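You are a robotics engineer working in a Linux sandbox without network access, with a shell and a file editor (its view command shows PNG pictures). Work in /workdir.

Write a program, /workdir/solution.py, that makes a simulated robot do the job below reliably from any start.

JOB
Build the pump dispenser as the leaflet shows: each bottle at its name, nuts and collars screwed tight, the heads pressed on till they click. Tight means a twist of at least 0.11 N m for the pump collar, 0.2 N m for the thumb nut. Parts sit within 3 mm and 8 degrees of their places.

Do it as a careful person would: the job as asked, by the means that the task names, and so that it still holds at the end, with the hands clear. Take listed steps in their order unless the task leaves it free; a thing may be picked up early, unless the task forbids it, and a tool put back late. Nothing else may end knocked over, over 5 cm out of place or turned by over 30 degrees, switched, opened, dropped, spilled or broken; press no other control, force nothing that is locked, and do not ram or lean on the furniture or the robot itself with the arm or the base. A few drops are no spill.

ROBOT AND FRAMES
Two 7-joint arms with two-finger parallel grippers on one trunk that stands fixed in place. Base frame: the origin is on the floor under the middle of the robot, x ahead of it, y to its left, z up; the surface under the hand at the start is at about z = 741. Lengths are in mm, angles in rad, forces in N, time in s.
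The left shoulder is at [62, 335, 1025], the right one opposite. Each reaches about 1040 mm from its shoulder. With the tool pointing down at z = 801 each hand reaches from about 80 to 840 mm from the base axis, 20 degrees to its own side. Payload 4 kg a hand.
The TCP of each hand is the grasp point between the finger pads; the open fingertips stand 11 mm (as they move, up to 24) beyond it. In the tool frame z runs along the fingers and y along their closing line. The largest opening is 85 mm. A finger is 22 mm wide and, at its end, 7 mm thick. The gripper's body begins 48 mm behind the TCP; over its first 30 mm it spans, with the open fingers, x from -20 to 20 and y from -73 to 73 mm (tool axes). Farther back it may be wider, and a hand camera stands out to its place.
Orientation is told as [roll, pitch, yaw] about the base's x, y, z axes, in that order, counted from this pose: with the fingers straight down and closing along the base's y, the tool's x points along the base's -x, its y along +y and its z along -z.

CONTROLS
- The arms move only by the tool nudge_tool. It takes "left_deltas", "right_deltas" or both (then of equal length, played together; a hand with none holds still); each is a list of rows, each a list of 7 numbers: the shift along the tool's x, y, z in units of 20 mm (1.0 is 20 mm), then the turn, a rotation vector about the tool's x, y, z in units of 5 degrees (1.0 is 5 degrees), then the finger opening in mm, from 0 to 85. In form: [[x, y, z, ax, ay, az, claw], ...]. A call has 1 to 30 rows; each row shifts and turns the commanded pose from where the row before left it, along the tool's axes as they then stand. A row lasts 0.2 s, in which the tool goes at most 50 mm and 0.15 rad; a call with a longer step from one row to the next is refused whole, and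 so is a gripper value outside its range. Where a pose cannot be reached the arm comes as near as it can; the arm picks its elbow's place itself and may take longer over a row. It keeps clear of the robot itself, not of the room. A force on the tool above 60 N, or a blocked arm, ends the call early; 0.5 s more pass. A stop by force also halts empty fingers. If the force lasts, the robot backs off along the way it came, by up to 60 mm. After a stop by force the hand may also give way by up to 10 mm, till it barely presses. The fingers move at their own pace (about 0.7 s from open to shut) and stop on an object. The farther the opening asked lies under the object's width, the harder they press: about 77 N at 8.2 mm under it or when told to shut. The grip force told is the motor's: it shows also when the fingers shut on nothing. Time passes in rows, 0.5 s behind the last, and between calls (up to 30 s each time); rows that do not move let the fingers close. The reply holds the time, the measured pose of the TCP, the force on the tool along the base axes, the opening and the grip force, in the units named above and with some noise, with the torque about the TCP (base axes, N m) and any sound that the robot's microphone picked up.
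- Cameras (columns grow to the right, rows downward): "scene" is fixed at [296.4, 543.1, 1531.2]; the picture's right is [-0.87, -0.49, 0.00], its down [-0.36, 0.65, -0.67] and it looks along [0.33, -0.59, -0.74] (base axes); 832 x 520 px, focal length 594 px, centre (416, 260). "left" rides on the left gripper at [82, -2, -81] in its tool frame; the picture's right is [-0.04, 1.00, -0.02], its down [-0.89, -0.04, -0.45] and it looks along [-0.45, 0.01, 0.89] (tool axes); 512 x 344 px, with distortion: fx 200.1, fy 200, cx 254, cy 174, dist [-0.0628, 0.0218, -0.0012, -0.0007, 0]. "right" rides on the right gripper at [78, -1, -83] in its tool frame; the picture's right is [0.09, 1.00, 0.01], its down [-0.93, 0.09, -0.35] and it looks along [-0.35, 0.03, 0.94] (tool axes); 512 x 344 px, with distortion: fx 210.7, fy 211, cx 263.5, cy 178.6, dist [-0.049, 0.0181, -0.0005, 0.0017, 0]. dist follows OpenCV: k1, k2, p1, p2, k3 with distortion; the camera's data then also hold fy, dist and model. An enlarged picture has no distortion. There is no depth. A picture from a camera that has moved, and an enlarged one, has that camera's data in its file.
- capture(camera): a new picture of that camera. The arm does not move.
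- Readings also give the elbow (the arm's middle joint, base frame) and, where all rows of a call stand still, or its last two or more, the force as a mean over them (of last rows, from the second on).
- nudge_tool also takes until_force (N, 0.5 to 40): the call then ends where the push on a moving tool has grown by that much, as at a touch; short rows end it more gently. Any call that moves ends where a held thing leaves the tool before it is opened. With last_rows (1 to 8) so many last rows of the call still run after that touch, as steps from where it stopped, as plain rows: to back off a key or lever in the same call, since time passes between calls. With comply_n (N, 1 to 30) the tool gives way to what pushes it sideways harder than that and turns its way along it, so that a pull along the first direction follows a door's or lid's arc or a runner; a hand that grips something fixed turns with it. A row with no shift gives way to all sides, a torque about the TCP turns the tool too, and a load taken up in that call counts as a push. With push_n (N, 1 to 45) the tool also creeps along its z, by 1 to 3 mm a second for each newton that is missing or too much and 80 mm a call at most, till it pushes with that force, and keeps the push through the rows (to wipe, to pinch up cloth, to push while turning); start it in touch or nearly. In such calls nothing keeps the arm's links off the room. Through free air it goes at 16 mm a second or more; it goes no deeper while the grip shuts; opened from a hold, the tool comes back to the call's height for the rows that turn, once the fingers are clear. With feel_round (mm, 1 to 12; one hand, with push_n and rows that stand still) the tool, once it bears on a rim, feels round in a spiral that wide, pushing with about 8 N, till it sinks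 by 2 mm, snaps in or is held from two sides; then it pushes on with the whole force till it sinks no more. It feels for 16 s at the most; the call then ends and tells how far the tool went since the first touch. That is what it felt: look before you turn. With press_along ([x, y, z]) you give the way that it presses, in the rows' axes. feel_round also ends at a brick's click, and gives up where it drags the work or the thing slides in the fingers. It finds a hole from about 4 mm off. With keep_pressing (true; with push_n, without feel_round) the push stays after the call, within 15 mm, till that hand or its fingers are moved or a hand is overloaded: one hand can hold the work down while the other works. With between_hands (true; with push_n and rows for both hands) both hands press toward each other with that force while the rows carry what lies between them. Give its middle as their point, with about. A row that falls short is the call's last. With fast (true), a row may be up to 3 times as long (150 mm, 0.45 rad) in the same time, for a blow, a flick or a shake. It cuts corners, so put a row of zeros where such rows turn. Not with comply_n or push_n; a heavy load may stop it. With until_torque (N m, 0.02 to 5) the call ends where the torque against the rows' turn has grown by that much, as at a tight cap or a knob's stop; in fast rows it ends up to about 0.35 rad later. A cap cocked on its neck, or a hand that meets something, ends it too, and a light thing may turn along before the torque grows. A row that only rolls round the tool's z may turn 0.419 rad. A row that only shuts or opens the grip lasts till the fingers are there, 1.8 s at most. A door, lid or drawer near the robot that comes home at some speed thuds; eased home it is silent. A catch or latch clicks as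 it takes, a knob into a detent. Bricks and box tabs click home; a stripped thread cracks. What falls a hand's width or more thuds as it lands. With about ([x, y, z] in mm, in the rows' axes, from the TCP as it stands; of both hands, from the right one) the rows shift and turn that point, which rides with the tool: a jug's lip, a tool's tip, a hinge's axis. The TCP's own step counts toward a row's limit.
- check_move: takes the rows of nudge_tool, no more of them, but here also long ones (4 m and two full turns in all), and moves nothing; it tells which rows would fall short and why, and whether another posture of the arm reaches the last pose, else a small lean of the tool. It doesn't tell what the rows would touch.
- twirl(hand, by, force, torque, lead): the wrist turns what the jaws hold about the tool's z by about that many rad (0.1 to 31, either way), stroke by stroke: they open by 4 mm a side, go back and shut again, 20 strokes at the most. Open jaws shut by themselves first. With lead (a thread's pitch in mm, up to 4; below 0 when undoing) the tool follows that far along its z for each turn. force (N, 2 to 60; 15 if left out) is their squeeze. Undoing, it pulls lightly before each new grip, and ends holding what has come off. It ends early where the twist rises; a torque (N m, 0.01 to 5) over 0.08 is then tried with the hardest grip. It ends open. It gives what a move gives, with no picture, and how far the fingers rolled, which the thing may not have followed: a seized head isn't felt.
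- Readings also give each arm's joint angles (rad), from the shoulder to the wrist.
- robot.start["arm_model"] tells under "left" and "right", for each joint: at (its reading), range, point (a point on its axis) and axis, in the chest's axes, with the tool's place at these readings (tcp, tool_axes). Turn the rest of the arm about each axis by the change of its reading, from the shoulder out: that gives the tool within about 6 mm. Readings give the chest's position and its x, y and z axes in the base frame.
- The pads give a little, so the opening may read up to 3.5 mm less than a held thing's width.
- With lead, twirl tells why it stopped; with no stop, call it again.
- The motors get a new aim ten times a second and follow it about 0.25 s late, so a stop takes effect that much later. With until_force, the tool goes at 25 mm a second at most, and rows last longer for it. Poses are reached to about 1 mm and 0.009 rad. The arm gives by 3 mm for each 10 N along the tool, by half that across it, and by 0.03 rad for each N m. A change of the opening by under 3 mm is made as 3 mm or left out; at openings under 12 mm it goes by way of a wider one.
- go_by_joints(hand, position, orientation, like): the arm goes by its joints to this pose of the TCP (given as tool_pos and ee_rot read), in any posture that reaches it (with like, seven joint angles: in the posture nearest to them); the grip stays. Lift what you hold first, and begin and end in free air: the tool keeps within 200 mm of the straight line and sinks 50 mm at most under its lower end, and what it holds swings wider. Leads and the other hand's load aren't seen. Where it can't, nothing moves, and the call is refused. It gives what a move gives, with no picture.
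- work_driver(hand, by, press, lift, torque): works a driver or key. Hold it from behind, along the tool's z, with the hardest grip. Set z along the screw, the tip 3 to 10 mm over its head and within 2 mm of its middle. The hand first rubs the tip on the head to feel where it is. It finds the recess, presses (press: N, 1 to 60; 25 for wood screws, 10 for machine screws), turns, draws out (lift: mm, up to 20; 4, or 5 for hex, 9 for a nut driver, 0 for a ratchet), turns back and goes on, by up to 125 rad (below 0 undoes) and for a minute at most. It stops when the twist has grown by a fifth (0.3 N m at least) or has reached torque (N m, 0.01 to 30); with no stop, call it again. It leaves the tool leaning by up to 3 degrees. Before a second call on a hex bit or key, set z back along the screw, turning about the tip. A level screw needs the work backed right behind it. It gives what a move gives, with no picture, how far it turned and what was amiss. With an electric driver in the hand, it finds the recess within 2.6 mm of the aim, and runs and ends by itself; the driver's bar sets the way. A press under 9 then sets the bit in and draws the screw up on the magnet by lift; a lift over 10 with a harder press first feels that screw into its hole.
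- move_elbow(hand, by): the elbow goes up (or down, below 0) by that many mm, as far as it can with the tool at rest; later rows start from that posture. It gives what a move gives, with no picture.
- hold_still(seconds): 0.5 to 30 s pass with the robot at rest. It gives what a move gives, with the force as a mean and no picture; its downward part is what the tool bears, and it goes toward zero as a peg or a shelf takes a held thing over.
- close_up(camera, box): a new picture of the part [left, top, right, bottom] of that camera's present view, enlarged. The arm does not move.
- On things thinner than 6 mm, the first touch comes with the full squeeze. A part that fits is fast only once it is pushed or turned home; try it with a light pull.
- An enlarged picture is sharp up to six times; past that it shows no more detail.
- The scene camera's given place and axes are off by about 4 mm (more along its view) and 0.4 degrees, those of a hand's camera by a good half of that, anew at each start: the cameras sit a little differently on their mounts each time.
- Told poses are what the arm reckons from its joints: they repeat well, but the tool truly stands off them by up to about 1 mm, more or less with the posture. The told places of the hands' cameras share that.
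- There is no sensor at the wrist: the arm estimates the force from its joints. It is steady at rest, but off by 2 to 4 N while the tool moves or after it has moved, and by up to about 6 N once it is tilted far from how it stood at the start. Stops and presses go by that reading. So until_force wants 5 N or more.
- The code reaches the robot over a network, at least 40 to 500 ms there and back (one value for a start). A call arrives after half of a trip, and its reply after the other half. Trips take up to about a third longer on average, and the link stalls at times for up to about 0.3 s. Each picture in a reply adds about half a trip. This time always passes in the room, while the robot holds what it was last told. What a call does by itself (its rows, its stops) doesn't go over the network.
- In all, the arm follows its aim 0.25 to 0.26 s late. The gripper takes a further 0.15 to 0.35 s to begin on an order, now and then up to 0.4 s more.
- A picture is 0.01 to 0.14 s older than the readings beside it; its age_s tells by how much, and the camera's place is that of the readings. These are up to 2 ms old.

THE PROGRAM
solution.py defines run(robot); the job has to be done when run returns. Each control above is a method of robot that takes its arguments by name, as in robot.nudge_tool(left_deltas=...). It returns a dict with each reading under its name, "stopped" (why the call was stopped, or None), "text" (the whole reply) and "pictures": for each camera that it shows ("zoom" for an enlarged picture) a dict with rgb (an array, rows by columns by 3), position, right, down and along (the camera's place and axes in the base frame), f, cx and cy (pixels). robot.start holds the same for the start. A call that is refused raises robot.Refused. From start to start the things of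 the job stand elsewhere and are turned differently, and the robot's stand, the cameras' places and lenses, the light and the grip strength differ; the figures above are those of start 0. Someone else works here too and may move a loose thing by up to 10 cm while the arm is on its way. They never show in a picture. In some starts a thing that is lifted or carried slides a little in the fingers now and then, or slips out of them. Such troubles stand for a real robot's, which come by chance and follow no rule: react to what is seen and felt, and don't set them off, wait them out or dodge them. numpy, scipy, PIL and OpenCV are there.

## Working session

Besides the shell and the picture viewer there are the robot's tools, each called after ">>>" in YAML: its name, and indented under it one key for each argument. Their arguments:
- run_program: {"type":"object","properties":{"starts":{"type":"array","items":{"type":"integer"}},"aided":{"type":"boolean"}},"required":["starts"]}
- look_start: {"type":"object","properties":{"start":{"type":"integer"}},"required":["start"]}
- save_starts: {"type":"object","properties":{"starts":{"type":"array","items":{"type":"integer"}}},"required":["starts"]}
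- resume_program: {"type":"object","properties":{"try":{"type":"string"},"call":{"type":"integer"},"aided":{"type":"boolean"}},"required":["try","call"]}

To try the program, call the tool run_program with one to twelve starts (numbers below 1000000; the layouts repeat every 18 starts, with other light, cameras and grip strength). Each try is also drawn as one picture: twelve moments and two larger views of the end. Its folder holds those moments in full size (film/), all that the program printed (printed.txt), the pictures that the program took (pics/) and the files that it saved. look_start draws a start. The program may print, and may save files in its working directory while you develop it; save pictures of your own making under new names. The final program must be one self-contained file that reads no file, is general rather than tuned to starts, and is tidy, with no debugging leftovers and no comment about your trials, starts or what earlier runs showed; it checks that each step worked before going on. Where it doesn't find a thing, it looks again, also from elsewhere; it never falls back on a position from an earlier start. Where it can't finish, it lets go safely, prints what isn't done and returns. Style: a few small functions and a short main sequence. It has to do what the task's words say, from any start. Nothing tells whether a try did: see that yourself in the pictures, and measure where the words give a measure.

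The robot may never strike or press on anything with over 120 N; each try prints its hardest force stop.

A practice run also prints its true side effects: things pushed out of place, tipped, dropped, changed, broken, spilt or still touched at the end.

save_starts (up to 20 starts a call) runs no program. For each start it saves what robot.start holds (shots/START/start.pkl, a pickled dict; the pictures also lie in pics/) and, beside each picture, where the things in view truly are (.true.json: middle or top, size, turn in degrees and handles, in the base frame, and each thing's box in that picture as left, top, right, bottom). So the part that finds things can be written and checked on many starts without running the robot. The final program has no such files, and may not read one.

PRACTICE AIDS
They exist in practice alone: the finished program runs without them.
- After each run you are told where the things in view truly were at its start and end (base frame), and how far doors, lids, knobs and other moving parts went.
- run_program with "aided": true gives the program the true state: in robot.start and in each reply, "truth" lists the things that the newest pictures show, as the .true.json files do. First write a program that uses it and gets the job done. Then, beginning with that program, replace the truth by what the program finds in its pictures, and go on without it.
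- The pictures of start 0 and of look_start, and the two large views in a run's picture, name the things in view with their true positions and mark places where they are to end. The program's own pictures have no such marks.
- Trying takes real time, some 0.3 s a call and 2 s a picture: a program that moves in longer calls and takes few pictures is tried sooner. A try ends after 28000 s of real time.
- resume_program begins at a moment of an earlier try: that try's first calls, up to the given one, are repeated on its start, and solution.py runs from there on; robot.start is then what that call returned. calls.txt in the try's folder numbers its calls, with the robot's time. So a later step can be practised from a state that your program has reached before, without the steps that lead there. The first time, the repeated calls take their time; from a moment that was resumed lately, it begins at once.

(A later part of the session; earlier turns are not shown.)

```bash
cd /workdir && cat src/e_find.py src/c_views.py
```

```text
# ---------------------------------------------------------------- finding things

GRAIN = 2.0
AREA = np.mgrid[250:1000:GRAIN, -640:640:GRAIN, 0:1][:, :, :, 0].transpose(1, 2, 0)
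LOOSE, FIXED = (4, 4, 4, 4, 4, 6, 0), (0.1, 0.1, 0, 0, 0, 0, 0)
ROUND = ("nut", "pump", "collar")


def seen_from_above(view, z):
    """The picture laid on the level z, how good a view it gives of each spot, and where its edges count."""
    spots = AREA + (0, 0, z)
    pixels = view.project(spots)
    shown = cv2.erode(view.shows(pixels).astype(np.uint8), np.ones((5, 5)))
    weight = shown * np.maximum(unit(view.eye - spots)[..., 2], 0) ** 4
    return sample(view.tone, pixels), weight.astype(np.float32), view.tells(pixels)


def table_height(views):
    """The level on which the grain of the table agrees best between the views."""
    def agreement(z):
        grains = []
        for view in views:
            tone, weight, _ = seen_from_above(view, z)
            grain = tone[..., 1] - cv2.blur(tone[..., 1], (9, 9))
            grains.append(grain * weight * (cv2.blur(abs(grain), (11, 11)) < 0.15))
        return (np.sum(grains, 0) ** 2).sum() / np.square(grains).sum()

    rough = max(np.arange(717, 766, 6), key=agreement)
    return float(max(rough + np.arange(-3, 4, 1.5), key=agreement))


def edge_field(tone):
    """The direction of edges as a doubled angle, of length 1 where they are clear."""
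    x, y = (cv2.Sobel(tone, cv2.CV_32F, *order, scale=1 / 8) for order in ((1, 0), (0, 1)))
    xx, yy, xy = (x * x).sum(2), (y * y).sum(2), (x * y).sum(2)
    return np.dstack([xx - yy, 2 * xy]) / (xx + yy + 0.15)[..., None]


def doubled(normals):
    return np.stack([normals[:, 0] ** 2 - normals[:, 1] ** 2, 2 * normals[:, 0] * normals[:, 1]], 1)


def sightings(samples, views):
    """Yields the samples, which lie at one spot, shifted to where the views suggest; the likeliest first."""
    first = samples[0]
    points, ways = first.edges(first.middle + (0, 0, 1000))
    heights = first.point(points)[:, 2]
    level = heights[0] if first.lean < 0.1 else np.sort(heights)[len(heights) // 2]
    points, ways = points[abs(heights - level) < 6], ways[abs(heights - level) < 6]
    layers = [seen_from_above(view, level) for view in views]
    field = sum(edge_field(tone) * (weight * tells)[..., None] for tone, weight, tells in layers)
    field /= sum(weight for _, weight, _ in layers)[..., None] + 0.05
    best, which = np.full(field.shape[:2], -1.0), np.zeros(field.shape[:2], int)
    for number, thing in enumerate(samples):
        cells = np.round((thing.point(points) - thing.middle)[:, :2] / GRAIN).astype(int)
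        normals = unit((ways @ thing.pose[:2, :3].T) * (1, -1))
        half = abs(cells).max(0)
        stencil = np.zeros((*(2 * half + 1), 2), np.float32)
        np.add.at(stencil, tuple((cells + half).T), doubled(normals) / len(cells))
        score = sum(cv2.filter2D(field[..., i], -1, stencil[..., i], borderType=cv2.BORDER_CONSTANT) for i in (0, 1))
        which[score > best] = number
        best = np.maximum(best, score)
    while best.max() > 0.05:
        cell = np.unravel_index(best.argmax(), best.shape)
        thing = samples[which[cell]]
        yield thing.posed(shifted(thing.pose, AREA[cell] - thing.middle * (1, 1, 0)))
        cv2.circle(best, (int(cell[1]), int(cell[0])), int(16 / GRAIN), -1, -1)


def facing(views, thing, others=(), count=5):
    """The views that show a thing best."""
    spot = thing.face[None]
    views = [view for view in views if view.shows(view.project(spot))[0]
             and all(other.gap(np.linspace(spot[0], view.eye, 40)[1:]) > 0 for other in others)]
    return sorted(views, key=lambda view: length((view.eye - spot[0]) * (2, 2, 1)) / view.f)[:count]


def best_guess(guesses, shifts, views, others=()):
    """Of the guesses, each with all the shifts, the one that lies best on the views' edges."""
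    scores = np.zeros((len(guesses), len(shifts)))
    counts = np.full((len(guesses), 1), 10.0)
    for view in views:
        blur = max(0.3, 0.5 * float(view.f / length(view.eye - guesses[0].at)))
        field = edge_field(cv2.GaussianBlur(view.tone, (0, 0), blur) * max(1, blur)) * view.telling[..., None]
        for number, guess in enumerate(guesses):
            points, ways = shown_edges(view, guess, others)
            if len(points):
                normals = edge_normals(view, guess, points, ways)[1]
                found = sample(field, view.project(guess.point(points) + shifts[:, None]))
                scores[number] += (found * doubled(normals)).sum((1, 2))
                counts[number] += len(points)
    number, shift = np.unravel_index((scores / counts).argmax(), scores.shape)
    return guesses[number].posed(shifted(guesses[number].pose, shifts[shift]))


def recognise(guess, views, spread, swing, others=(), level=False):
    """The thing within `spread` mm and `swing` degrees of the guess, and the share of its edges that were found."""
    sights = np.vstack([guess.at] + [np.linspace(guess.at, view.eye, 30) for view in views])
    others = [other for other in others if other.gap(sights, 200) < guess.span / 2 + 40]
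    leans = abs(guess.pose[2, 2]) < 0.999
    turns, may_slope = leans or guess.kind not in ROUND, (leans or guess.span > 80) and not level
    step = 200 / guess.span
    yaws = np.radians(step * np.arange(-int(swing / step), swing / step)) if turns else [0]
    shifts = np.mgrid[-spread:spread + 1:2, -spread:spread + 1:2, 0:1].reshape(3, -1).T
    thing = best_guess([guess.turned(yaw) for yaw in yaws], shifts, views, others)
    return fit(thing, views, LOOSE if may_slope else (4, 4, 0, 0, 0, 6 * turns, 0), 2.5, others)


def evidence(thing, rival, views, others):
    """How many more than by chance are found of those edges of a thing that a rival does not share."""
    total = 0.0
    for view in (view.without([rival]) for view in views):
        points, ways = shown_edges(view, thing, others)
        own = view.tells(view.project(thing.point(points))) if len(points) else []
        if any(own):
            total += len(match_edges(view, thing, points[own], ways[own], 0.7)[0]) - 0.5 * sum(own)
    return total


def right_way_up(guess, views, others):
    """The thing near a guess, as it is or turned over, whichever the views bear out."""
    if (180, 0) not in PARTS[guess.kind].rests:
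        return guess
    twin = guess.posed(frame(guess.middle, np.pi * guess.pose[:3, 1]) @ shifted(guess.pose, -guess.middle))
    one, other = (recognise(thing, views, 2, 12, others, level=True)[0] for thing in (guess, twin))
    return one if evidence(one, other, views, others) >= evidence(other, one, views, others) else other


def clearance(thing, others):
    return min(other.gap(thing.surface) for other in others)


def with_lean(guess, views, others):
    """The thing near a guess, leaning on another if it fits clearly better that way, and the share of its edges.

    Those of its edges that could as well be the others' count half.
    """
    views = facing(views, guess, others)
    thing, share = recognise(right_way_up(guess, views, others), views, 2, 12, others)
    if clearance(thing, others) < 6:
        pivot, shifts = frame(thing.face), np.mgrid[-6:7:2, -6:7:2, -6:10:3].reshape(3, -1).T
        guesses = [thing.posed(pivot @ frame(turn=0.17 * unit(np.array([x, y, 0]))) @ inverse(pivot) @ thing.pose)
                   for x in (-1, 0, 1) for y in (-1, 0, 1)]
        tipped = best_of(recognise(best_guess([guess], shifts, views), views, 2, 12, others) for guess in guesses)
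        thing, share = tipped if tipped[1] > share + 0.08 else (thing, share)
    return thing, (share + fit(thing, [view.without(others) for view in views], FIXED, 0.7, others)[1]) / 2


def likeness_beside(thing, views, others):
    """How well a thing would fit next to itself, as it does if it is only a stretch of some long edge."""
    ways = unit(thing.pose[:3, :3].T * (1, 1, 0))[abs(thing.pose[2, :3]) < 0.7] * 0.7 * thing.span
    views = facing(views, thing, others)
    return max(fit(thing.posed(shifted(thing.pose, way)), views, (1, 1, 0, 0, 0, 2, 0), 1, others)[1]
               for way in (*ways, *-ways))


def overlap(one, other):
    """Whether the middle of one thing lies in, over or under the other."""
    plumb = np.outer(np.arange(-100, 100, 3), (0, 0, 1))
    return min(other.gap(one.middle + plumb), one.gap(other.middle + plumb)) < 2


def find(sample, views, count, others, possible=None, level=False):
    """Up to `count` likely things that lie as the sample does, clear of the others or else where it is `possible`."""
    on_end, step = abs(sample.pose[2, 2]) > 0.9, 400 / sample.span
    full = {"head": 360, "stand": 360, "bar": 180, "cradle": 180}.get(sample.kind.split()[0], 1) if on_end else 360
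    possible = possible or (lambda guess: not any(overlap(guess, other) for other in others))
    guesses = sightings([sample.turned(yaw) for yaw in np.radians(np.arange(0, full, step))], views)
    guesses = (guess for guess in itertools.islice(guesses, count ** 2)
               if possible(guess) and len(facing(views, guess, others)) > 1)
    spread, swing = 2 if on_end else 14, 180 if sample.span < 80 else 4
    return [recognise(guess, facing(views, guess, others), spread, swing, others, level)
            for guess in itertools.islice(guesses, count)]


def best_of(pairs):
    return max(pairs, key=lambda pair: pair[1], default=(None, 0.0))


def find_stand(views):
    """The stand, whose foot and size also give the table's height and the kit's scale."""
    level = table_height(views)
    guess = next(sightings([Thing("stand", upright((0, 0, level), yaw), scale) for scale in np.arange(0.9, 1.11, 0.025)
                            for yaw in np.radians(np.arange(-160, -19, 2))], views))
    return fit(guess, facing(views, guess, count=10), (4, 4, 3, 0, 0, 3, 3), 4)


def find_leaflet(points):
    """The leaflet is the plane that holds most of the marked points above the table."""
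    corners = points[np.random.default_rng(0).permuted(np.tile(np.arange(len(points)), (300, 1)), axis=1)[:, :3]]
    normals = unit(np.cross(corners[:, 1] - corners[:, 0], corners[:, 2] - corners[:, 0]) + 1e-6)
    on_plane = abs(((points - corners[:, :1]) * normals[:, None]).sum(2)) < 3
    points = points[on_plane[on_plane.sum(1).argmax()]]
    normal = np.linalg.svd(points - points.mean(0), full_matrices=False)[2][2]
    normal *= np.sign(normal[2])
    pose = upright(points.mean(0), heading(normal) + np.pi / 2) @ frame(turn=(np.arccos(normal[2]), 0, 0))
    flat = np.array(sorted(apply(inverse(pose), points).tolist()))
    patches = np.split(flat, np.flatnonzero(np.diff(flat[:, 0]) > 35) + 1)
    low, high = np.percentile(np.vstack([patch for patch in patches if len(patch) > len(flat) / 30]), (0.3, 99.7), 0)
    return Thing("leaflet", pose @ frame(((low[0] + high[0]) / 2, low[1] - 20, 0)), (high[0] - low[0] + 70) / 400)


def colour(views, spots):
    """The usual tone of some spots in the views."""
    tones = [sample(view.tone, pixels)[view.shows(pixels)] for view in views for pixels in [view.project(spots)]]
    return np.median(np.vstack(tones), 0)


# ---------------------------------------------------------------- pictures

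class View:
    """A picture without distortion, with the camera's pose and what the hand hides in it."""

    def __init__(self, picture, arm):
        self.told, self.arm = np.eye(4), arm
        self.told[:3] = np.transpose([picture[k] for k in ("right", "down", "along", "position")])
        self.pose = self.told @ arm.mount_error
        self.f, self.middle = picture["f"], np.array([picture["cx"], picture["cy"]]) - 0.5
        self.rgb = np.asarray(picture["rgb"], np.uint8)
        self.open, self.telling = np.ones((2, *self.rgb.shape[:2]), np.uint8)
        if "dist" in picture:
            self.straighten(picture["fy"], np.asarray(picture["dist"], float))
        self.tone = cv2.GaussianBlur(np.sqrt(self.rgb.astype(np.float32) + 4), (0, 0), 0.7)

    def straighten(self, fy, dist):
        cx, cy = self.middle
        lens, plain = ([[self.f, 0, cx], [0, f, cy], [0, 0, 1]] for f in (fy, self.f))
        maps = cv2.initUndistortRectifyMap(np.array(lens), dist, None, np.array(plain),
                                           self.open.shape[::-1], cv2.CV_32FC1)
        self.rgb = cv2.remap(self.rgb, *maps, cv2.INTER_CUBIC, borderMode=cv2.BORDER_REPLICATE)
        self.open = cv2.remap(self.open, *maps, cv2.INTER_NEAREST)

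    @property
    def eye(self):
        return self.pose[:3, 3]

    def project(self, points):
        local = (points - self.eye) @ self.pose[:3, :3]
        return self.middle + self.f * local[..., :2] / np.maximum(local[..., 2:], 1e-3)

    def hide(self, points):
        hull = cv2.convexHull(np.clip(self.project(points), -9e3, 9e3).astype(np.int32))
        cv2.fillConvexPoly(self.open, hull, 0)
        cv2.polylines(self.open, [hull], True, 0, 5)

    def hide_thing(self, thing):
        for solid in SHAPES[thing.kind].solids:
            foot = outline(solid, 3.0)[0]
            self.hide(thing.point(np.vstack([foot, foot + (0, 0, solid.high - solid.low)])))

    def without(self, things):
        """A copy of the view in which the edges of known things do not count as signs of others."""
        view = copy.copy(self)
        view.open, view.telling = self.open.copy(), self.telling.copy()
        for thing in things:
            if not SHAPES[thing.kind].rims:
                view.hide_thing(thing)
                continue
            spots = thing.point(shown_edges(self, thing, ())[0])
            for pixel, far in zip(np.round(self.project(spots)).astype(int).tolist(), length(spots - self.eye)):
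                cv2.circle(view.telling, pixel, int(1 + 1.8 * self.f / far), 0, -1)
        return view

    def shows(self, pixels):
        return sample(self.open, pixels, cv2.INTER_NEAREST, cv2.BORDER_CONSTANT) > 0

    def tells(self, pixels):
        return self.shows(pixels) & (sample(self.telling, pixels, cv2.INTER_NEAREST) > 0)


def sample(image, pixels, how=cv2.INTER_LINEAR, border=cv2.BORDER_REPLICATE):
    grid = np.clip(pixels, -9e3, 9e3).astype(np.float32).reshape(len(pixels), -1, 2)
    return cv2.remap(image, grid, None, how, borderMode=border).reshape(pixels.shape[:-1] + image.shape[2:])


def features(view):
    """Rays, in the camera's frame, to the marked spots of a picture, and what these look like."""
    sift = cv2.SIFT_create(1500, contrastThreshold=0.008, enable_precise_upscale=True)
    spots, looks = sift.detectAndCompute(cv2.cvtColor(view.rgb, cv2.COLOR_RGB2GRAY),
                                         cv2.erode(view.open, np.ones((9, 9))))
    flat = (np.array([spot.pt for spot in spots]) - view.middle) / view.f
    return unit(np.c_[flat, np.ones(len(flat))]), looks


def shared_spots(views):
    """For each spot seen twice: the numbers of the two views, and the two rays."""
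    found = [features(view) for view in views]
    numbers, rays = [], []
    for i, j in itertools.combinations(range(len(views)), 2):
        if length(views[i].eye - views[j].eye) > 30:
            for best, second in cv2.BFMatcher().knnMatch(found[i][1], found[j][1], k=2):
                if best.distance < 0.8 * second.distance:
                    numbers.append((i, j))
                    rays.append((found[i][0][best.queryIdx], found[j][0][best.trainIdx]))
    return np.array(numbers), np.array(rays)


def crossings(cameras, numbers, rays):
    """Where each pair of rays meets, and by what angle the two miss each other."""
    a, b = np.einsum("nkij,nkj->kni", cameras[numbers][..., :3, :3], rays)
    eyes = cameras[numbers][..., :3, 3]
    base, across = eyes[:, 1] - eyes[:, 0], np.cross(a, b)
    miss = (across * base).sum(1) / np.hypot(length(np.cross(a, base)), length(np.cross(b, base)))
    far = (np.cross(base, b) * across).sum(1) / (across ** 2).sum(1)
    return eyes[:, 0] + far[:, None] * a, miss


def calibrate(views):
    """The error of a hand camera's told pose, and the points in the room that its views share."""
    told = np.array([view.told for view in views])
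    numbers, rays = shared_spots(views)
    points, miss = crossings(told, numbers, rays)
    good = (abs(miss) < 0.03) & (abs(points[:, 2] - 830) < 170)
    numbers, rays = numbers[good], rays[good]

    def misfit(x):
        miss = crossings(told @ frame(x[:3], x[3:] / 500), numbers, rays)[1]
        return np.r_[miss / 0.0012, x / 10]

    x = least_squares(misfit, np.zeros(6), loss="soft_l1").x
    x = least_squares(misfit, x, loss="cauchy").x
    error = frame(x[:3], x[3:] / 500)
    points, miss = crossings(told @ error, numbers, rays)
    return error, points[abs(miss) < 0.002]
```

```bash
cd /workdir && cat src/a_geometry.py src/b_shapes.py src/d_fit.py
```

```text
"""Builds the pump dispenser: bottles, locking bar, thumb nuts, pumps, collars and heads.

The hand cameras find the parts by fitting their shapes to edges. Each part is then picked up, looked at in the
fingers, lowered into its place by feel, and looked at again. One hand steadies the stand while the other turns a
thread. A step that does not work out raises Trouble and is begun anew, with a fresh look. `run` is at the end.

Poses are 4 x 4 matrices in the base frame, lengths are in mm and angles in rad.
"""
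import copy
import itertools
from collections import namedtuple
from functools import lru_cache

import cv2
import numpy as np
from scipy.optimize import least_squares
from scipy.spatial.transform import Rotation


class Trouble(Exception):
    """A step did not work out; it may be tried again."""


# ---------------------------------------------------------------- poses

def frame(at=(0, 0, 0), turn=(0, 0, 0)):
    pose = np.eye(4)
    pose[:3, :3], pose[:3, 3] = Rotation.from_rotvec(turn).as_matrix(), at
    return pose


def upright(at, yaw=0.0):
    return frame(at, (0, 0, yaw))


def hand_pose(at, yaw, tilt=0.0):
    """Fingers down, the camera on the side `yaw`, the fingertips swung that way by `tilt`."""
    return upright(at, yaw) @ frame(turn=(0, -tilt, 0)) @ frame(turn=(np.pi, 0, 0))


def shifted(pose, by):
    return frame(by) @ pose


def raised(pose, by):
    return shifted(pose, (0, 0, by))


def apply(pose, points):
    return np.asarray(points, float) @ pose[:3, :3].T + pose[:3, 3]


def turn_of(pose):
    return Rotation.from_matrix(pose[:3, :3]).as_rotvec()


def heading(vector):
    return np.arctan2(vector[1], vector[0])


def wrapped(angle):
    return (angle + np.pi) % (2 * np.pi) - np.pi


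def length(vectors):
    return np.linalg.norm(vectors, axis=-1)


def unit(vectors):
    return vectors / (length(vectors)[..., None] + 1e-12)


inverse = np.linalg.inv


# ---------------------------------------------------------------- shapes

Prism = namedtuple("Prism", "x y half_x half_y corner low high")
# solids take up room; rims are level outlines, the plainest first; rods show contours
Shape = namedtuple("Shape", "solids rims rods")
Rod = namedtuple("Rod", "radius start end")


def disc(radius, low, high=None, x=0):
    return Prism(x, 0, radius, radius, radius, low, low if high is None else high)


def block(half_x, half_y, low, high=None, x=0, y=0, corner=0):
    return Prism(x, y, half_x, half_y, corner, low, low if high is None else high)


def post(radius, low, high, x=0, y=0):
    return Rod(radius, (x, y, low), (x, y, high))


POCKETS, POSTS = (-60, 0, 60), (-116, 116)
TAGS = [block(18.1, 5, 14, x=x, y=-34.2) for x in POCKETS]
COLUMNS = [(*piece, x) for x in POSTS for piece in ((6.5, 14, 108.5), (3, 108.5, 128.3))]
CRADLE = [block(5.2, 27, 0, 13, x=x) for x in (-84.5, 84.5)] + [block(79, 8, 0, 4.2)]
SHAPES = {
    "stand": Shape([block(135, 42.5, 0, 13), block(88.6, 24.6, 13, 28)] + [disc(*column) for column in COLUMNS],
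                   TAGS + [block(135, 42.5, 13, corner=1)]
                   + [block(*size, x=x) for x in POCKETS for size in ((28.6, 24.6, 30), (23.6, 19.6, 28))]
                   + [disc(radius, z, x=x) for x in POSTS for radius, z in ((6.5, 108.5), (2, 129.3))],
                   [post(*column) for column in COLUMNS]),
    "bottle": Shape([block(23, 19, 0, 93, corner=2.5), disc(11.7, 93, 119.2)],
                    [disc(8.7, 119.2), disc(11.7, 119.5)] + [block(22.7, 18.7, z, corner=2.5) for z in (93, 1)],
                    [post(2.5, 2, 91, x, y) for x in (-20.5, 20.5) for y in (-16.5, 16.5)] + [post(11.8, 95, 119)]),
    "bar": Shape([block(132, 19, 0, 8)],
                 [block(132, 19, z) for z in (8, 0)] + [disc(13, 8, x=x) for x in POCKETS]
                 + [disc(3.7, 8, x=x) for x in POSTS], []),
    "nut": Shape([disc(13.5, 4, 13.7), disc(7.8, 0, 4)],
                 [disc(13.1, 14), disc(3.75, 14), disc(13.4, 4), disc(7.8, 0), disc(4.2, 0)],
                 [post(13.5, 4, 13.5), post(7.8, 0, 4)]),
    "pump": Shape([disc(2.3, 0, 69), disc(8, 69, 96), disc(11.5, 96, 98.4), disc(6, 98, 118), disc(3.5, 118, 124.2)],
                  [disc(11.5, 98.4), disc(6, 118), disc(3.3, 124.4), disc(2.3, 0)],
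                  [post(6, 99, 117.5), post(3.5, 118.5, 124), post(8, 69, 96), post(2.3, 0, 63)]),
    "collar": Shape([disc(16.5, 0, 20.6)], [disc(16.45, 20.6), disc(7.25, 21), disc(16.5, 0), disc(13, 0)],
                    [post(16.5, 0, 20)]),
    "head": Shape([disc(11.4, 0, 14), disc(9.5, 14, 16), block(0.2, 12.5, 6, 13, y=-23), block(2.6, 9, 14, y=-20)],
                  [disc(9.5, 16), disc(11.4, 14), disc(11.4, 8.7), disc(11.4, 0), disc(5.4, 0)],
                  [Rod(2.4, (0, -11.5, 11.5), (0, -30, 11.5)), Rod(2.4, (0, -30, 11.5), (0, -34.5, 7.5)),
                   post(11.4, 0, 14)]),
    "cradle": Shape(CRADLE, [piece._replace(low=piece.high) for piece in CRADLE], []),
    "rack": Shape([block(80, 19.5, 100, 109), block(80, 32, 0, 6)] + [block(5, 19.5, 6, 100, x=x) for x in (-75, 75)],
                  [], []),
    "leaflet": Shape([block(200, 150, -200, 0, y=150)], [], []),
    "twirl": Shape([disc(35, 0, 45), disc(76, 45, 100), disc(112, 95, 500)], [], []),
}
SHAPES["pump top"] = SHAPES["pump"]._replace(rims=SHAPES["pump"].rims[:3], rods=SHAPES["pump"].rods[:2])
SHAPES["head top"] = SHAPES["head"]._replace(rims=SHAPES["head"].rims[:2], rods=SHAPES["head"].rods[:2])
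SHAPES["nozzle"] = SHAPES["head top"]._replace(rims=[])


@lru_cache(maxsize=None)
def outline(prism, spacing):
    """Points along a prism's lower outline, and the outward normals there."""
    points, normals = [], []
    core = np.array([prism.half_x, prism.half_y, 0]) - [prism.corner, prism.corner, 0]
    for quarter in range(4):
        out, along = np.round(upright((0, 0, 0), quarter * np.pi / 2)[:3, :2].T)
        count = int(np.ceil(abs(core @ along) / spacing))
        for t in (np.arange(count) * 2 + 1) / max(count, 1) - 1:
            points.append(core * (out + t * along))
            normals.append(out)
        count = int(np.ceil(np.sqrt(prism.corner) * 5 / spacing))
        for angle in (np.arange(count) + 0.5) / max(count, 1) * np.pi / 2:
            points.append(core * (out + along))
            normals.append(out * np.cos(angle) + along * np.sin(angle))
    normals = np.array(normals)
    return points + normals * prism.corner + [prism.x, prism.y, prism.low], normals


def contour(rod, eye, side):
    """Points along one side of a rod as it is seen from `eye`, and the rod's direction at each."""
    axis, sight = np.subtract(rod.end, rod.start), eye - rod.start
    count, way = int(length(axis) / 2.5) + 1, unit(axis)
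    across = np.cross(way, sight)
    near = min(rod.radius / (length(across) + 1e-9), 1)
    offset = rod.radius * (near * np.cross(unit(across), way) + side * np.sqrt(1 - near ** 2) * unit(across))
    count *= near < 1
    return rod.start + offset + np.outer((np.arange(count) + 0.5) / count, axis), np.tile(way, (count, 1))


@lru_cache(maxsize=None)
def skin(kind):
    """Points all round a shape."""
    return np.vstack([outline(solid, 3.0)[0] + (0, 0, z) for solid in SHAPES[kind].solids
                      for z in np.linspace(0, solid.high - solid.low, int(solid.high - solid.low) // 12 + 2)])


def distance_to(prisms, points):
    """Signed distance from points to the nearest of some prisms."""
    nearest = np.full(points.shape[:-1], np.inf)
    for p in prisms:
        x = abs(points[..., 0] - p.x) - p.half_x + p.corner
        y = abs(points[..., 1] - p.y) - p.half_y + p.corner
        z = abs(points[..., 2] - (p.low + p.high) / 2) - (p.high - p.low) / 2
        across = np.where((x > 0) & (y > 0), np.hypot(x, y), np.maximum(x, y)) - p.corner
        nearest = np.minimum(nearest, np.where((across > 0) & (z > 0), np.hypot(across, z), np.maximum(across, z)))
    return nearest


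class Thing(namedtuple("Thing", "kind pose scale")):
    """A shape at a pose. All parts of one kit share their scale."""

    @property
    def at(self):
        return self.pose[:3, 3]

    @property
    def yaw(self):
        return heading(self.pose[:, 0])

    @property
    def middle(self):
        return self.point((0, 0, skin(self.kind)[:, 2].max() / 2))

    @property
    def face(self):
        return self.point((0, 0, SHAPES[self.kind].rims[0].low)) if self.stands else self.middle

    @property
    def surface(self):
        return self.point(skin(self.kind))

    @property
    def bottom(self):
        return self.surface[:, 2].min()

    @property
    def span(self):
        return np.ptp(self.surface[:, :2], axis=0).max()

    @property
    def lean(self):
        return np.arccos(np.clip(self.pose[2, 2], -1, 1))

    @property
    def stands(self):
        return self.lean < 0.5

    def posed(self, pose):
        return self._replace(pose=pose)

    def turned(self, yaw):
        return self.posed(upright(self.middle, yaw) @ shifted(self.pose, -self.middle))

    def point(self, local):
        return apply(self.pose, np.multiply(local, self.scale))

    def distance(self, points):
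        local = (points - self.at) @ self.pose[:3, :3] / self.scale
        return distance_to(SHAPES[self.kind].solids, local) * self.scale

    def gap(self, points, limit=30.0):
        """For each row of points the distance of the nearest, or `limit` if that is less."""
        local = (points - self.at) @ self.pose[:3, :3] / self.scale
        near = ((local > skin(self.kind).min(0) - limit) & (local < skin(self.kind).max(0) + limit)).all(-1)
        gaps = np.full(near.shape, float(limit))
        gaps[near] = distance_to(SHAPES[self.kind].solids, local[near]) * self.scale
        return gaps.min(-1, initial=limit)

    def edges(self, eye, others=()):
        """Points on the edges that can be seen from `eye` and the edges' directions, in the shape's frame."""
        shape, eye_here = SHAPES[self.kind], apply(inverse(self.pose), eye) / self.scale
        lines = [(points, np.cross((0, 0, 1), normals)) for rim in shape.rims for points, normals in [outline(rim, 2.0)]]
        lines += [contour(rod, eye_here, side) for rod in shape.rods for side in (1, -1)]
        points, ways = map(np.vstack, zip(*lines))
        spots = self.point(points)
        sight = spots[:, None] + unit(eye - spots)[:, None] * (np.arange(1, 24)[:, None] ** 1.6 * 0.8)
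        seen = self.distance(sight).min(1) > -0.3
        for other in others:
            seen &= other.gap(sight[:, 1:], 1) > 0.5
        return points[seen], ways[seen]


def fingertip(opening):
    """How far the fingertips stand beyond the TCP."""
    return np.sqrt(57.15 ** 2 - (opening / 2 - 6) ** 2) - 33


def hand_boxes(opening):
    """The hand as boxes in the tool frame, by two opposite corners. Its camera sees the first five."""
    tip, gap = fingertip(opening), opening / 2
    finger = [((-11, gap, tip - 42), (11, gap + 8, tip)), ((-15, gap - 2, tip - 72), (15, gap + 30, tip - 40))]
    body = [((-20, -73, -100), (20, 73, -48)), ((-42, -44, -340), (42, 44, -92)), ((-58, -21, -120), (-30, 21, -78)),
            ((64, -24, -118), (108, 24, -74)), ((40, -46, -170), (76, 46, -135))]
    return np.array(finger + [np.multiply(box, (1, -1, 1)) for box in finger] + body)


SHAPES["hand"] = Shape([block(*abs(b - a)[:2] / 2, a[2], b[2], *(a + b)[:2] / 2) for a, b in hand_boxes(0)], [], [])


@lru_cache(maxsize=None)
def hand_points(opening):
    """Points all round the hand in the tool frame, with a margin that grows away from the fingertips."""
    points = []
    for box in hand_boxes(opening):
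        spacing, margin = (np.interp(box[1, 2], (-90, -20, 0), values) for values in ((18, 11, 5), (6, 1, 0)))
        low, high = box.min(0) - margin, box.max(0) + margin
        grid = np.array(list(itertools.product(*(np.linspace(a, b, int((b - a) / spacing) + 2)
                                                 for a, b in zip(low, high)))))
        points.append(grid[((grid == low) | (grid == high)).any(1)])
    return np.vstack(points)


# ---------------------------------------------------------------- the kit

# places, seat: where the part ends on the stand; stroke: how far above that it rests before it is screwed or
# pressed; entry: how far above that it is free; width: where the fingers hold it; floor, ceiling: how far they may
# reach from its top and from its bottom; turns: the yaws, in degrees, that it may end with; base: the part that it
# goes onto; rests: lean and spin, in degrees, of the ways in which it can lie on the table
Part = namedtuple("Part", "places seat stroke entry width floor ceiling turns base rests")
ANY = tuple(range(0, 360, 15))
PARTS = {
    "bottle": Part(POCKETS, 14, 0, 16, 23.6, 98, 132, (0, 180), None, ((0, 0), (90, 0), (90, 90))),
    "bar": Part((0,), 108.5, 0, 25.5, 38, 0.5, 7.5, (0, 180), None, ((0, 0),)),
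    "nut": Part(POSTS, 116.5, 6.3, 6.5, 27, 2, 12.5, ANY, None, ((0, 0), (90, 0), (180, 0))),
    "pump": Part(POCKETS, 37, 0, 97, 12, 101.5, 132, ANY, "bottle", ((84.7, 0),)),
    "collar": Part(POCKETS, 117.5, 10.2, 34.3, 33, 6, 18, ANY, "pump", ((0, 0), (90, 0), (180, 0))),
    "head": Part(POCKETS, 152.6, 6.6, 3, 22.8, 2, 14.5, (0,), "collar", ((0, 0), (87, 15), (87, 165), (180, 0))),
}
STEPS = [(f"{kind} {number}", kind, place) for kind, part in PARTS.items() for number, place in enumerate(part.places, 1)]
PITCHES = {"nut": 1.0, "collar": 3.0}
# N m, for each grip on a thread: always more than it needs, with a margin that shrinks in case the pads slip
TWISTS = (0.35, 0.35, 0.3, 0.3, 0.27, 0.25)


def width_of(thing):
    return round(PARTS[thing.kind].width * thing.scale)


def grip_on(thing, side, tilt, shallow=0.0):
    """The tool's pose in the frame of a part that it holds."""
    part, corner = PARTS[thing.kind], 11 * abs(np.sin(tilt))
    height = part.floor * thing.scale + corner if np.cos(tilt) > -0.1 else part.ceiling * thing.scale - corner
    tip = apply(upright((0, 0, 0), side), (6 * np.sin(tilt), 0, height))
    return hand_pose(tip, side, tilt) @ frame((0, 0, -fingertip(width_of(thing)) - shallow))


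@lru_cache(maxsize=None)
def all_grips(kind, scale):
    """The grips on a part in which nothing else of it is in the fingers' way, and how shallow they are."""
    thing = Thing(kind, np.eye(4), scale)
    ways = np.array(list(itertools.product(np.radians(ANY), np.radians(np.arange(-180, 180, 7.5)), (0, 2, 4))))
    grips = np.array([grip_on(thing, *way) for way in ways])
    x, y, z = ((thing.surface - grips[:, None, :3, 3]) @ grips[:, :3, :3]).T
    free = ~((abs(x) < 12.5) & (abs(y) > width_of(thing) / 2 + 0.5) & (z < fingertip(width_of(thing)))).any(0)
    return grips[free], ways[free, 2]


def at_rest(thing, rest, spot, yaw=0.0):
    """The thing as it lies with a lean and a spin, its middle over a spot and its top towards `yaw`."""
    lean, spin = np.radians(rest)
    thing = thing.posed(upright((0, 0, 0), yaw) @ frame(turn=(0, lean, 0)) @ upright((0, 0, 0), spin))
    return thing.posed(shifted(thing.pose, spot - np.r_[thing.middle[:2], thing.bottom]))


# ---------------------------------------------------------------- fitting shapes to edges

def edge_normals(view, thing, points, ways):
    """Pixels of edge points, the edges' normals in the picture, and the size of a pixel there."""
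    spots = thing.point(points)
    pixels = view.project(spots)
    along = unit(view.project(thing.point(points + 0.1 * ways)) - pixels)
    return pixels, along[:, ::-1] * (1, -1), abs((spots - view.eye) @ view.pose[:3, 2]) / view.f


def match_edges(view, thing, points, ways, reach):
    """The edge points that have an edge of the picture within `reach` mm: points, pixels, normals, tolerances."""
    pixels, normals, grain = edge_normals(view, thing, points, ways)
    span = min(max(reach / np.median(grain), 1.5), 40)
    steps = np.arange(-span - 1, span + 1.1, 0.5)
    line = pixels[:, None] + steps[:, None] * normals[:, None]
    slopes = [sample(view.tone, line + 0.75 * way[:, None]) - sample(view.tone, line - 0.75 * way[:, None])
              for way in (normals, normals[:, ::-1] * (1, -1))]
    across, along = length(slopes[0]), length(slopes[1])
    before, here, after = across[:, :-2], across[:, 1:-1], across[:, 2:]
    peak = (here > before) & (here >= after) & (here > 0.25) & (here > 2 * along[:, 1:-1])
    merit = (peak & view.tells(line[:, 1:-1])) * here / (here + 1) * np.exp(-1.5 * (steps[1:-1] / span) ** 2)
    rows = np.flatnonzero(merit.max(1) > 0)
    best = merit[rows].argmax(1)
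    a, b, c = before[rows, best], here[rows, best], after[rows, best]
    found = pixels[rows] + normals[rows] * (steps[best + 1] + 0.25 * (a - c) / (a - 2 * b + c))[:, None]
    return points[rows], found, normals[rows], np.hypot(0.3, reach / 6 / grain[rows])


def edge_misfit(view, thing, matches):
    points, found, normals, tolerance = matches
    return ((view.project(thing.point(points)) - found) * normals).sum(1) / tolerance


def improve(misfit, x, trust):
    """A few robust Gauss-Newton steps on unknowns that are expected to be about 1 in size."""
    miss = misfit(x)
    slope = np.transpose([(misfit(x + step) - miss) / 0.01 for step in np.eye(len(x)) * 0.01])
    change = np.zeros(len(x))
    for _ in range(4):
        weighted = slope.T * trust / (1 + (miss + slope @ change) ** 2 / 2)
        change = -np.linalg.solve(weighted @ slope + np.eye(len(x)), weighted @ miss + x)
    return x + change


def shown_edges(view, thing, others):
    points, ways = thing.edges(view.eye, others)
    shown = view.shows(view.project(thing.point(points))) if len(points) else []
    return points[shown], ways[shown]


def fit(thing, views, freedom, reach=3.0, others=(), axes=None):
    """Moves a thing onto the edges in the views. Gives it and the share of its edges that were found.

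    `freedom` tells how far it may be off: in mm along and in degrees about the `axes`, and in percent of its size.
    """
    axes = upright(thing.middle) if axes is None else axes
    freedom = np.diag(freedom)[:, np.flatnonzero(freedom)]

    def varied(x):
        shift, turn, growth = np.split(freedom @ x, (3, 6))
        pose = axes @ frame(shift, np.radians(turn)) @ inverse(axes) @ thing.pose
        return Thing(thing.kind, pose, thing.scale * (1 + growth[0] / 100))

    def misfit(x):
        moved = varied(x)
        return np.concatenate([edge_misfit(view, moved, match) for view, match in matches])

    x = np.zeros(freedom.shape[1])
    for reaches in np.geomspace(reach, 0.7, 6).reshape(2, 3):
        edges = [(view, *shown_edges(view, varied(x), others)) for view in views]
        edges = [edge for edge in edges if len(edge[1]) > 12]
        for reach in reaches:
            matches = [(view, match_edges(view, varied(x), points, ways, reach)) for view, points, ways in edges]
            if sum(len(match[0]) for _, match in matches) < 10:
                return thing, 0.0
            x = improve(misfit, x, 0.2)
    return varied(x), (abs(misfit(x)) < 2.5).sum() / sum(len(edge[1]) for edge in edges)
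```

```bash
cd /workdir && cat src/g_plan.py; cat dev/x_tilt.py dev/x_drop.py dev/s11.py
```

```text
# ---------------------------------------------------------------- planning

SPARE = 16  # how much wider than a part the fingers open
Plan = namedtuple("Plan", "arm grip goal")


class Bench:
    """What is known of the room: the arms, the table, the things by name, and the seats of the fitted ones."""

    def __init__(self, robot):
        self.robot, self.arms = robot, [Arm(robot, side) for side in ("left", "right")]
        self.things, self.seats, self.missing, self.failed = {}, {}, set(), []
        self.table, self.scale, self.bar_rest, self.in_hand = 760.0, 1.0, None, None

    def others(self, *names):
        return [thing for name, thing in self.things.items() if name not in (*names, *self.missing, self.in_hand)]

    @property
    def anchor(self):
        """The name of what shows best where the stand is."""
        return "bar 1" if "bar 1" in self.seats else "stand"

    def seat(self, kind, place, above=0.0):
        return self.things["stand"].pose @ frame(np.multiply((place, 0, PARTS[kind].seat + above), self.scale))

    def goals(self, kind, place):
        return [self.seat(kind, place, PARTS[kind].stroke) @ upright((0, 0, 0), yaw)
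                for yaw in np.radians(PARTS[kind].turns)]

    def found(self, name, thing):
        self.things[name] = thing
        self.missing.discard(name)

    def fitted(self, name, thing):
        self.things[name], self.seats[name] = thing, inverse(self.things["stand"].pose) @ thing.pose

    def move_stand(self, pose):
        pose = upright((*pose[:2, 3], self.table), heading(pose[:, 0]))
        for name, seat in [("stand", np.eye(4)), *self.seats.items()]:
            self.things[name] = self.things[name].posed(pose @ seat)

    def gaps(self, poses, points, others, floor=0.0):
        """For each tool pose, how far the points that ride with the tool keep from the things and the table."""
        points = points @ np.transpose(poses, (0, 2, 1))[:, :3, :3] + np.array(poses)[:, None, :3, 3]
        return np.min([points[..., 2].min(1) - self.table - floor] + [thing.gap(points) for thing in others], 0)


def cheapest(options, costs, extra):
    """The option whose cost and extra cost are least together, or None."""
    best, least = None, np.inf
    for number in np.argsort(costs):
        if costs[number] >= least - 0.2:
            break
        cost = costs[number] + extra(options[number])
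        if cost < least:
            best, least = options[number], cost
    return best


def crowding(bench, pose, opening, others):
    """How tight it is for the hand to come down to a pose: 0 with room to spare, infinite if it would touch."""
    gap = bench.gaps([raised(pose, z) for z in (0, 15, 40)], hand_points(opening), others).min()
    if gap < 0.4 or bench.gaps([raised(pose, z) for z in range(55, 140, 15)], hand_points(opening), others).min() < 4:
        return np.inf
    repeats = sum(length(apply(inverse(pose) @ tried, (40, 0, 0)) - (40, 0, 0)) < 25 for tried in bench.failed)
    return (max(7 - gap, 0) / 4) ** 2 + 1.5 * repeats


def easiest(bench, choices, opening, others):
    """Of some pairs of an arm and a pose, the best to work in."""
    choice = cheapest(choices, [arm.strain(pose) for arm, pose in choices],
                      lambda choice: crowding(bench, choice[1], opening, others))
    if choice is None:
        raise Trouble("no hand can get there")
    return choice


def direct_plan(bench, thing, goals, others):
    """The best arm, grip and goal to take a thing to one of the goals in one go, or None."""
    (grips, shallow), opening = all_grips(thing.kind, thing.scale), width_of(thing) + SPARE
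    poses = np.array([thing.pose, *goals])[:, None] @ grips
    tilts = np.arccos(np.clip(-poses[..., 2, 2], -1, 1))
    lowest = np.einsum("...i,bci->...bci", poses[..., 2, :3], hand_boxes(opening)).min(-2).sum(-1).min(-1)
    awkward = (tilts / 0.6) ** 2 + (np.maximum(tilts - 0.9, 0) / 0.12) ** 2
    awkward[(lowest + poses[..., 2, 3] < bench.table) | (tilts > 1.2)] = np.inf
    lifted = raised(poses, PARTS[thing.kind].entry + 15)
    strains = np.array([(arm.strain(poses) + arm.strain(lifted) + awkward) / 2 for arm in bench.arms])
    costs = strains[:, :1] + strains[:, 1:] + shallow / 2
    options = np.argwhere(np.isfinite(costs))
    tight = lru_cache(None)(lambda where, grip: crowding(bench, poses[where, grip], opening, others))

    def extra(option):
        at_start = tight(0, option[2])
        return at_start if np.isinf(at_start) else at_start + tight(option[1] + 1, option[2])

    best = cheapest(options, costs[tuple(options.T)], extra)
    return None if best is None else Plan(bench.arms[best[0]], grips[best[2]], goals[best[1]])


def free_spot(bench, others):
    """A clear spot on the table, within easy reach of both arms."""
    spots = np.mgrid[420:620:10, -260:260:10, 0:1].reshape(3, -1).T + (0, 0, bench.table)
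    room = np.min([thing.gap(spots[:, None] + (0, 0, 5), 90) for thing in others], 0)
    room = np.minimum(room, length(spots - bench.bar_rest) - 80)
    return spots[(room - 0.2 * length(spots[:, :2] - (520, 0))).argmax()]


def plan_for(bench, name, goals):
    """How to take a thing to one of the goals or, if no grip allows that, to a better rest on the table first."""
    thing, others = bench.things[name], bench.others(name)
    plan = (thing.stands or thing.kind == "pump") and direct_plan(bench, thing, goals, others)
    if plan:
        return plan, True
    spot = free_spot(bench, others)
    for rest, spread in itertools.product(PARTS[thing.kind].rests, (1, 3)):
        handy = np.pi if rest[0] else heading(goals[0][:, 0])
        stops = [at_rest(thing, rest, spot, handy + 0.5 * step).pose for step in range(-spread, spread + 1)]
        plan = direct_plan(bench, thing, stops, others)
        if plan:
            return plan, False
    return None, False


def raking(bench, name):
    """The arm, its pose with shut fingertips on a thing, and the way along which to drag that into the open."""
    thing, others = bench.things[name], bench.others(name)
    pieces = [thing.point([outline(solid, 3.0)[0] + (0, 0, z) for z in (0, solid.high - solid.low)]).reshape(-1, 3)
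              for solid in SHAPES[thing.kind].solids]
    poses = [hand_pose((*piece.mean(0)[:2], piece[:, 2].max()), yaw, tilt) @ frame((9 * np.sign(tilt), 0, -fingertip(0)))
             for piece in pieces for yaw in np.radians(ANY) for tilt in np.arange(-3, 4) * 0.25]
    holds = [(arm, pose, arm.strain(pose) - 3 * -pose[2, 2] + length(pose[:2, 3] - thing.middle[:2]) / 50)
             for arm in bench.arms for pose in poses if np.isfinite(arm.strain(raised(pose, 30)))]
    holds = [(arm, pose, cost + crowding(bench, pose, 0, others)) for arm, pose, cost in holds]
    ways = [apply(upright((0, 0, 0), yaw), (far, 0, 0)) for yaw in np.radians(ANY) for far in (50, 100)]
    gaps = np.array([[min(other.gap(thing.surface + way * t, 50) for other in others) for t in np.linspace(0, 1, 8)]
                     for way in ways])
    tolls = [way[0] / 40 - gap[-1] / 20 + max(min(gap[0], 0) - gap.min(), 0) for way, gap in zip(ways, gaps)]

    def blocked(option):
        arm, pose, way = option
        poses = np.array(glide(pose, shifted(pose, way), 12))
        free = np.isfinite(arm.strain(poses)).all() and bench.gaps(poses, hand_points(0), others).min() > 1
        return 0 if free else np.inf

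    best = cheapest([(arm, pose, way) for arm, pose, _ in holds for way in ways],
                    [cost + toll for _, _, cost in holds for toll in tolls], blocked)
    if best is None:
        raise Trouble(f"no hand can get at the {name}")
    return best


def carried_points(arm):
    points = hand_points(round(min(max(arm.width, arm.claw), 85)))
    return np.vstack([points, arm.load.surface]) if arm.load else points


def route(bench, arm, goal):
    """A short way to the goal on which the hand and its load keep well clear of everything."""
    points, others, winding = carried_points(arm), bench.others(), arm.winding(goal)
    ends = np.array([arm.pose, goal])
    end_gaps = bench.gaps(ends, points, others, 12)

    def corner(pose, rise, back):
        return arm.within_reach(shifted(pose, (-back, 0, ends[:, 2, 3].max() + rise - pose[2, 3])))

    def way(corners, step):
        legs = zip([arm.pose] + corners, corners + [goal], [0, winding, 0] if corners else [winding])
        return [pose for start, end, turns in legs for pose in glide(start, end, step, turns) + [end]]

    def risk(corners):
        poses = np.array(way(corners, 12))
        wanted = np.minimum((end_gaps + 0.15 * length(poses[:, None, :3, 3] - ends[:, :3, 3])).min(1) - 1, 22)
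        gaps = bench.gaps(poses, points, others, 12)
        return (np.maximum(wanted - gaps, 0) ** 2).sum() / 200 if gaps.min() > min(3, end_gaps.min() - 1) else np.inf

    options = [[]] + [[corner(arm.pose, rise, first), corner(goal, rise, second)]
                      for rise in (0, 25, 50, 85, 120, 160, 210) for first in (0, 90) for second in (0, 90)]
    lengths = [length(np.diff([pose[:3, 3] for pose in [arm.pose, *corners, goal]], axis=0)).sum() for corners in options]
    corners = cheapest(options, np.divide(lengths, 300), risk)
    if corners is None:
        raise Trouble("there is no clear way for the hand")
    return way(corners, 35)


def go_home(bench, arm):
    arm.play(route(bench, arm, arm.home))
    if arm.contorted:
        arm.unfold()


def go(bench, arm, goal, wait=0):
    """Takes a hand to a pose. The other one gets out of the way first, unless it steadies the stand."""
    for other in bench.arms:
        if other is not arm and "hand" not in bench.things and length((other.pose - other.home)[:3, 3]) > 20:
            go_home(bench, other)
    if arm.contorted:
        go_home(bench, arm)
    arm.play(route(bench, arm, goal), wait)
    arm.check_at(goal, 15)


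def stepped_back(pose, by=32):
    """The pose, shifted on its level so that the camera sees what was under the fingers."""
    return shifted(pose, -by * unit(pose[:3, 0] * (1, 1, 0)))


def lookout(bench, arm, pose, rise):
    """A clear pose at least `rise` above the given one, from which the camera looks past the fingers at that."""
    poses = [arm.within_reach(stepped_back(raised(pose, rise + more))) for more in range(0, 160, 10)]
    return poses[np.minimum(bench.gaps(poses, carried_points(arm), bench.others()), 10).argmax()]


def turning_poses(thing):
    """The poses of an upright hand that can turn a fitted part."""
    grips, shallow = all_grips(thing.kind, thing.scale)
    return thing.pose @ grips[(shallow == 2) & (grips[:, 2, 2] < -0.999)]


def steadying_pose(bench, arm, work):
    """Shut fingertips on the stand's corner on the arm's side, leaning away from a hand that turns above `work`."""
    corner, tip = bench.things["stand"].point((-124 * arm.sign, -27, 14)), fingertip(0)
    poses = [hand_pose(corner, yaw, tilt) @ frame(turn=(0, 0, spin))
             for yaw in np.radians(ANY) for tilt in (0.6, 0.75, 0.9, 1.05) for spin in np.radians(ANY[::2])]
    poses = np.array([shifted(pose, corner - tips[tips[:, 2] < tips[:, 2].min() + 1].mean(0)) for pose in poses
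                      for tips in [apply(pose, list(itertools.product((-11, 11), (-7, 7), [tip])))]])
    wrists = arm.sign * (poses[:, 1, 3] - WRIST * poses[:, 1, 2] - work.at[1])
    room = Thing("twirl", upright(work.at), 1.0).gap(np.array([apply(pose, hand_points(0)[::4]) for pose in poses]), 70)

    def tightness(pose):
        gap = bench.gaps([raised(pose, 12) @ frame((0, 0, -back)) for back in (0, 30, 60)], hand_points(0),
                         bench.others(), 14).min()
        gap = min(gap, bench.gaps([pose], hand_points(0), bench.others("stand"))[0])
        return (max(11 - gap, 0) / 4) ** 2 if gap > 2 else np.inf

    pose = cheapest(poses, arm.strain(poses) + ((70 - room) / 20) ** 2 + np.maximum(250 - wrists, 0) / 80, tightness)
    if pose is None:
        raise Trouble("there is no room to steady the stand")
    return pose


def overreach(bench, poses):
    """For poses of the stand, by how much its threads lie beyond an upright hand's reach. Each arm has its end."""
    wrists = [(x * bench.scale, 0, z * bench.scale + WRIST)
              for places, z in ((POSTS, 175), (POCKETS, 192)) for x in places]
    left, right = (length(np.array([apply(pose, wrists) for pose in poses]) - arm.shoulder) for arm in bench.arms)
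    return np.c_[left[:, (0, 2)], right[:, (1, 4)], np.minimum(left, right)].max(1) - REACH


def better_stand_pose(bench):
    """The least move that brings the stand within reach without pushing other things."""
    stand, loose = bench.things["stand"], bench.others("stand", "leaflet", *bench.seats)
    moves = np.array(list(itertools.product(range(-160, 1, 4), range(-48, 49, 8), range(-24, 25, 3))))
    poses = [upright(stand.at + (x, y, 0), stand.yaw + np.radians(yaw)) for x, y, yaw in moves]
    costs = length(moves * (1, 1, 1.5)) / 10 + np.where(overreach(bench, poses) > -10, np.inf, 0)
    points = np.vstack([thing.surface for thing in loose] + [(0, 0, 0)])

    def pushing(pose):
        return max(12 - min(stand.posed(step).gap(points) for step in glide(stand.pose, pose, 15)), 0) / 3

    pose = cheapest(poses, costs, pushing)
    if pose is None:
        raise Trouble("the stand is too far away")
    return pose


RESUME = ('046_start1002', 571)
def aim_nozzle(*a): pass
def park(bench):
    helper, arm = bench.arms; name = 'head 3'
    def truth(l):
        arm.look(bench.things[name].face, 80); LOG('CASE', l, [(t['name'][-4:], t['centre'], t['yaw'], t['tilt']) for t in _D['truth'] if 'head' in t['name'] and t['centre'][1] < 40 or 'stand' in t['name']])
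    truth('pressed')
    head = bench.things[name]
    pose = upright(head.point((0, 0, 16))) @ shifted(head.pose @ grip_on(head, np.radians(90), 0), -(head.pose @ grip_on(head, np.radians(90), 0))[:3, 3]) @ frame((0, 0, -fingertip(0)))
    arm.claw = 0
    go(bench, arm, raised(pose, 8), wait=3); arm.settle(raised(pose, 8)); arm.feel_to(raised(pose, -8), 6); truth('touch')
    for f in (10, 18, 26):
        arm.bear_down(f); truth('press %d' % f)
    arm.ease_off(); arm.move(raised(arm.pose, 15), 8); truth('off')
    for side in (60, 120, 60):
        reach_for(bench, arm, name, grip_on(head, np.radians(side), 0, 2), 38); arm.shut(); arm.play([], wait=2); truth('shut %d' % side); arm.open(38); truth('open')
        arm.move(raised(arm.pose, 30), 10)
# dev only: let each part fall once on its way, and leave the threads loose
MAX_TROUBLES = 99
DROP = set(PARTS)
_rng = None
_dropped = set()
_insert = insert
def insert(bench, arm, name, place, feel_round):
    if name not in _dropped and (name in DROP or name.split()[0] in DROP): _dropped.add(name); _D['drop'] = arm
    return _insert(bench, arm, name, place, feel_round)
_play = Arm.play
def _play2(s, poses, wait=0, **k):
    if _D.get('drop') is s:
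        del _D['drop']; f = min(_rng.uniform(.1, 1.1), 1); n = max(1, int(f * len(poses)))
        _play(s, poses[:n]); LOG('DROP %.2f' % f, _desc(s.held)); load = s.load
        s.load, s.claw = None, width_of(load) + 8; _play(s, [], 3)
        _play(s, [raised(s.pose, 12), raised(s.pose, 25)]); s.claw = 0; _play(s, [], 1); s.load = load
        raise Trouble('dropped on purpose')
    return _play(s, poses, wait, **k)
Arm.play = _play2
def screw_down(bench, name, place): pass
def _run(robot):
    global _rng
    _rng = np.random.default_rng(int(robot.start['left_tool_pos'][0] * 10))
    bench = Bench(robot); persist(bench, take_stock); persist(bench, draw_stand_near)
    for name, kind, place in STEPS:
        base = PARTS[kind].base
        if base and name.replace(kind, base) not in bench.seats: continue
        for attempt in range(4):
            try:
                if attempt: withdraw(bench)
                fit_part(bench, name, kind, place); LOG('DONE', name); break
            except (Trouble, robot.Refused) as e:
                LOG('Trouble', e)
                if 'not to be seen' in str(e): attempt = 3
            if attempt == 3:
                LOG('GAVE UP', name); withdraw(bench); put_back(bench)
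                for n in list(bench.missing): bench.found(n, bench.things[n])
                break
    persist(bench, park)
exec(open('/workdir/dev/lib.py').read())
def built(d,at,yaw):
    bot=PicBot(d); b=bot.bench; D=pickle.load(open(f'/workdir/data/stock/{d}.pkl','rb'))
    b.things={n:Thing(*t) for n,t in D['things'].items()}; b.table,b.scale=D['table'],D['scale']; b.things['leaflet']=find_leaflet(D['marks']); b.bar_rest=b.things['bar 1'].at
    for a,e in zip(b.arms,D['err']): a.mount_error=e
    for n,k,p in STEPS[:-3]: b.fitted(n,b.things[n].posed(b.seat(k,p)))
    b.move_stand(upright((*at,0),np.radians(yaw))); b.missing={'head 1'}; return bot,b
def desc(t): return '%s y%.0f l%.0f'%(t.middle.round(),np.degrees(heading(-t.pose[:,1])),np.degrees(t.lean))
if __name__=='__main__':
  bot,b=built('044_start1011',(672,-57),-82)
  for k in range(1,4):
    views=[bot.view(f) for f in bot.wide[18*k:18*k+18]]; t0=time.time()
    find_anchor(b,views); find_cradle(b,views)
    print([desc(t)+' %.2f'%s for t,s in suspects(b,views,'head 1')],time.time()-t0)
```

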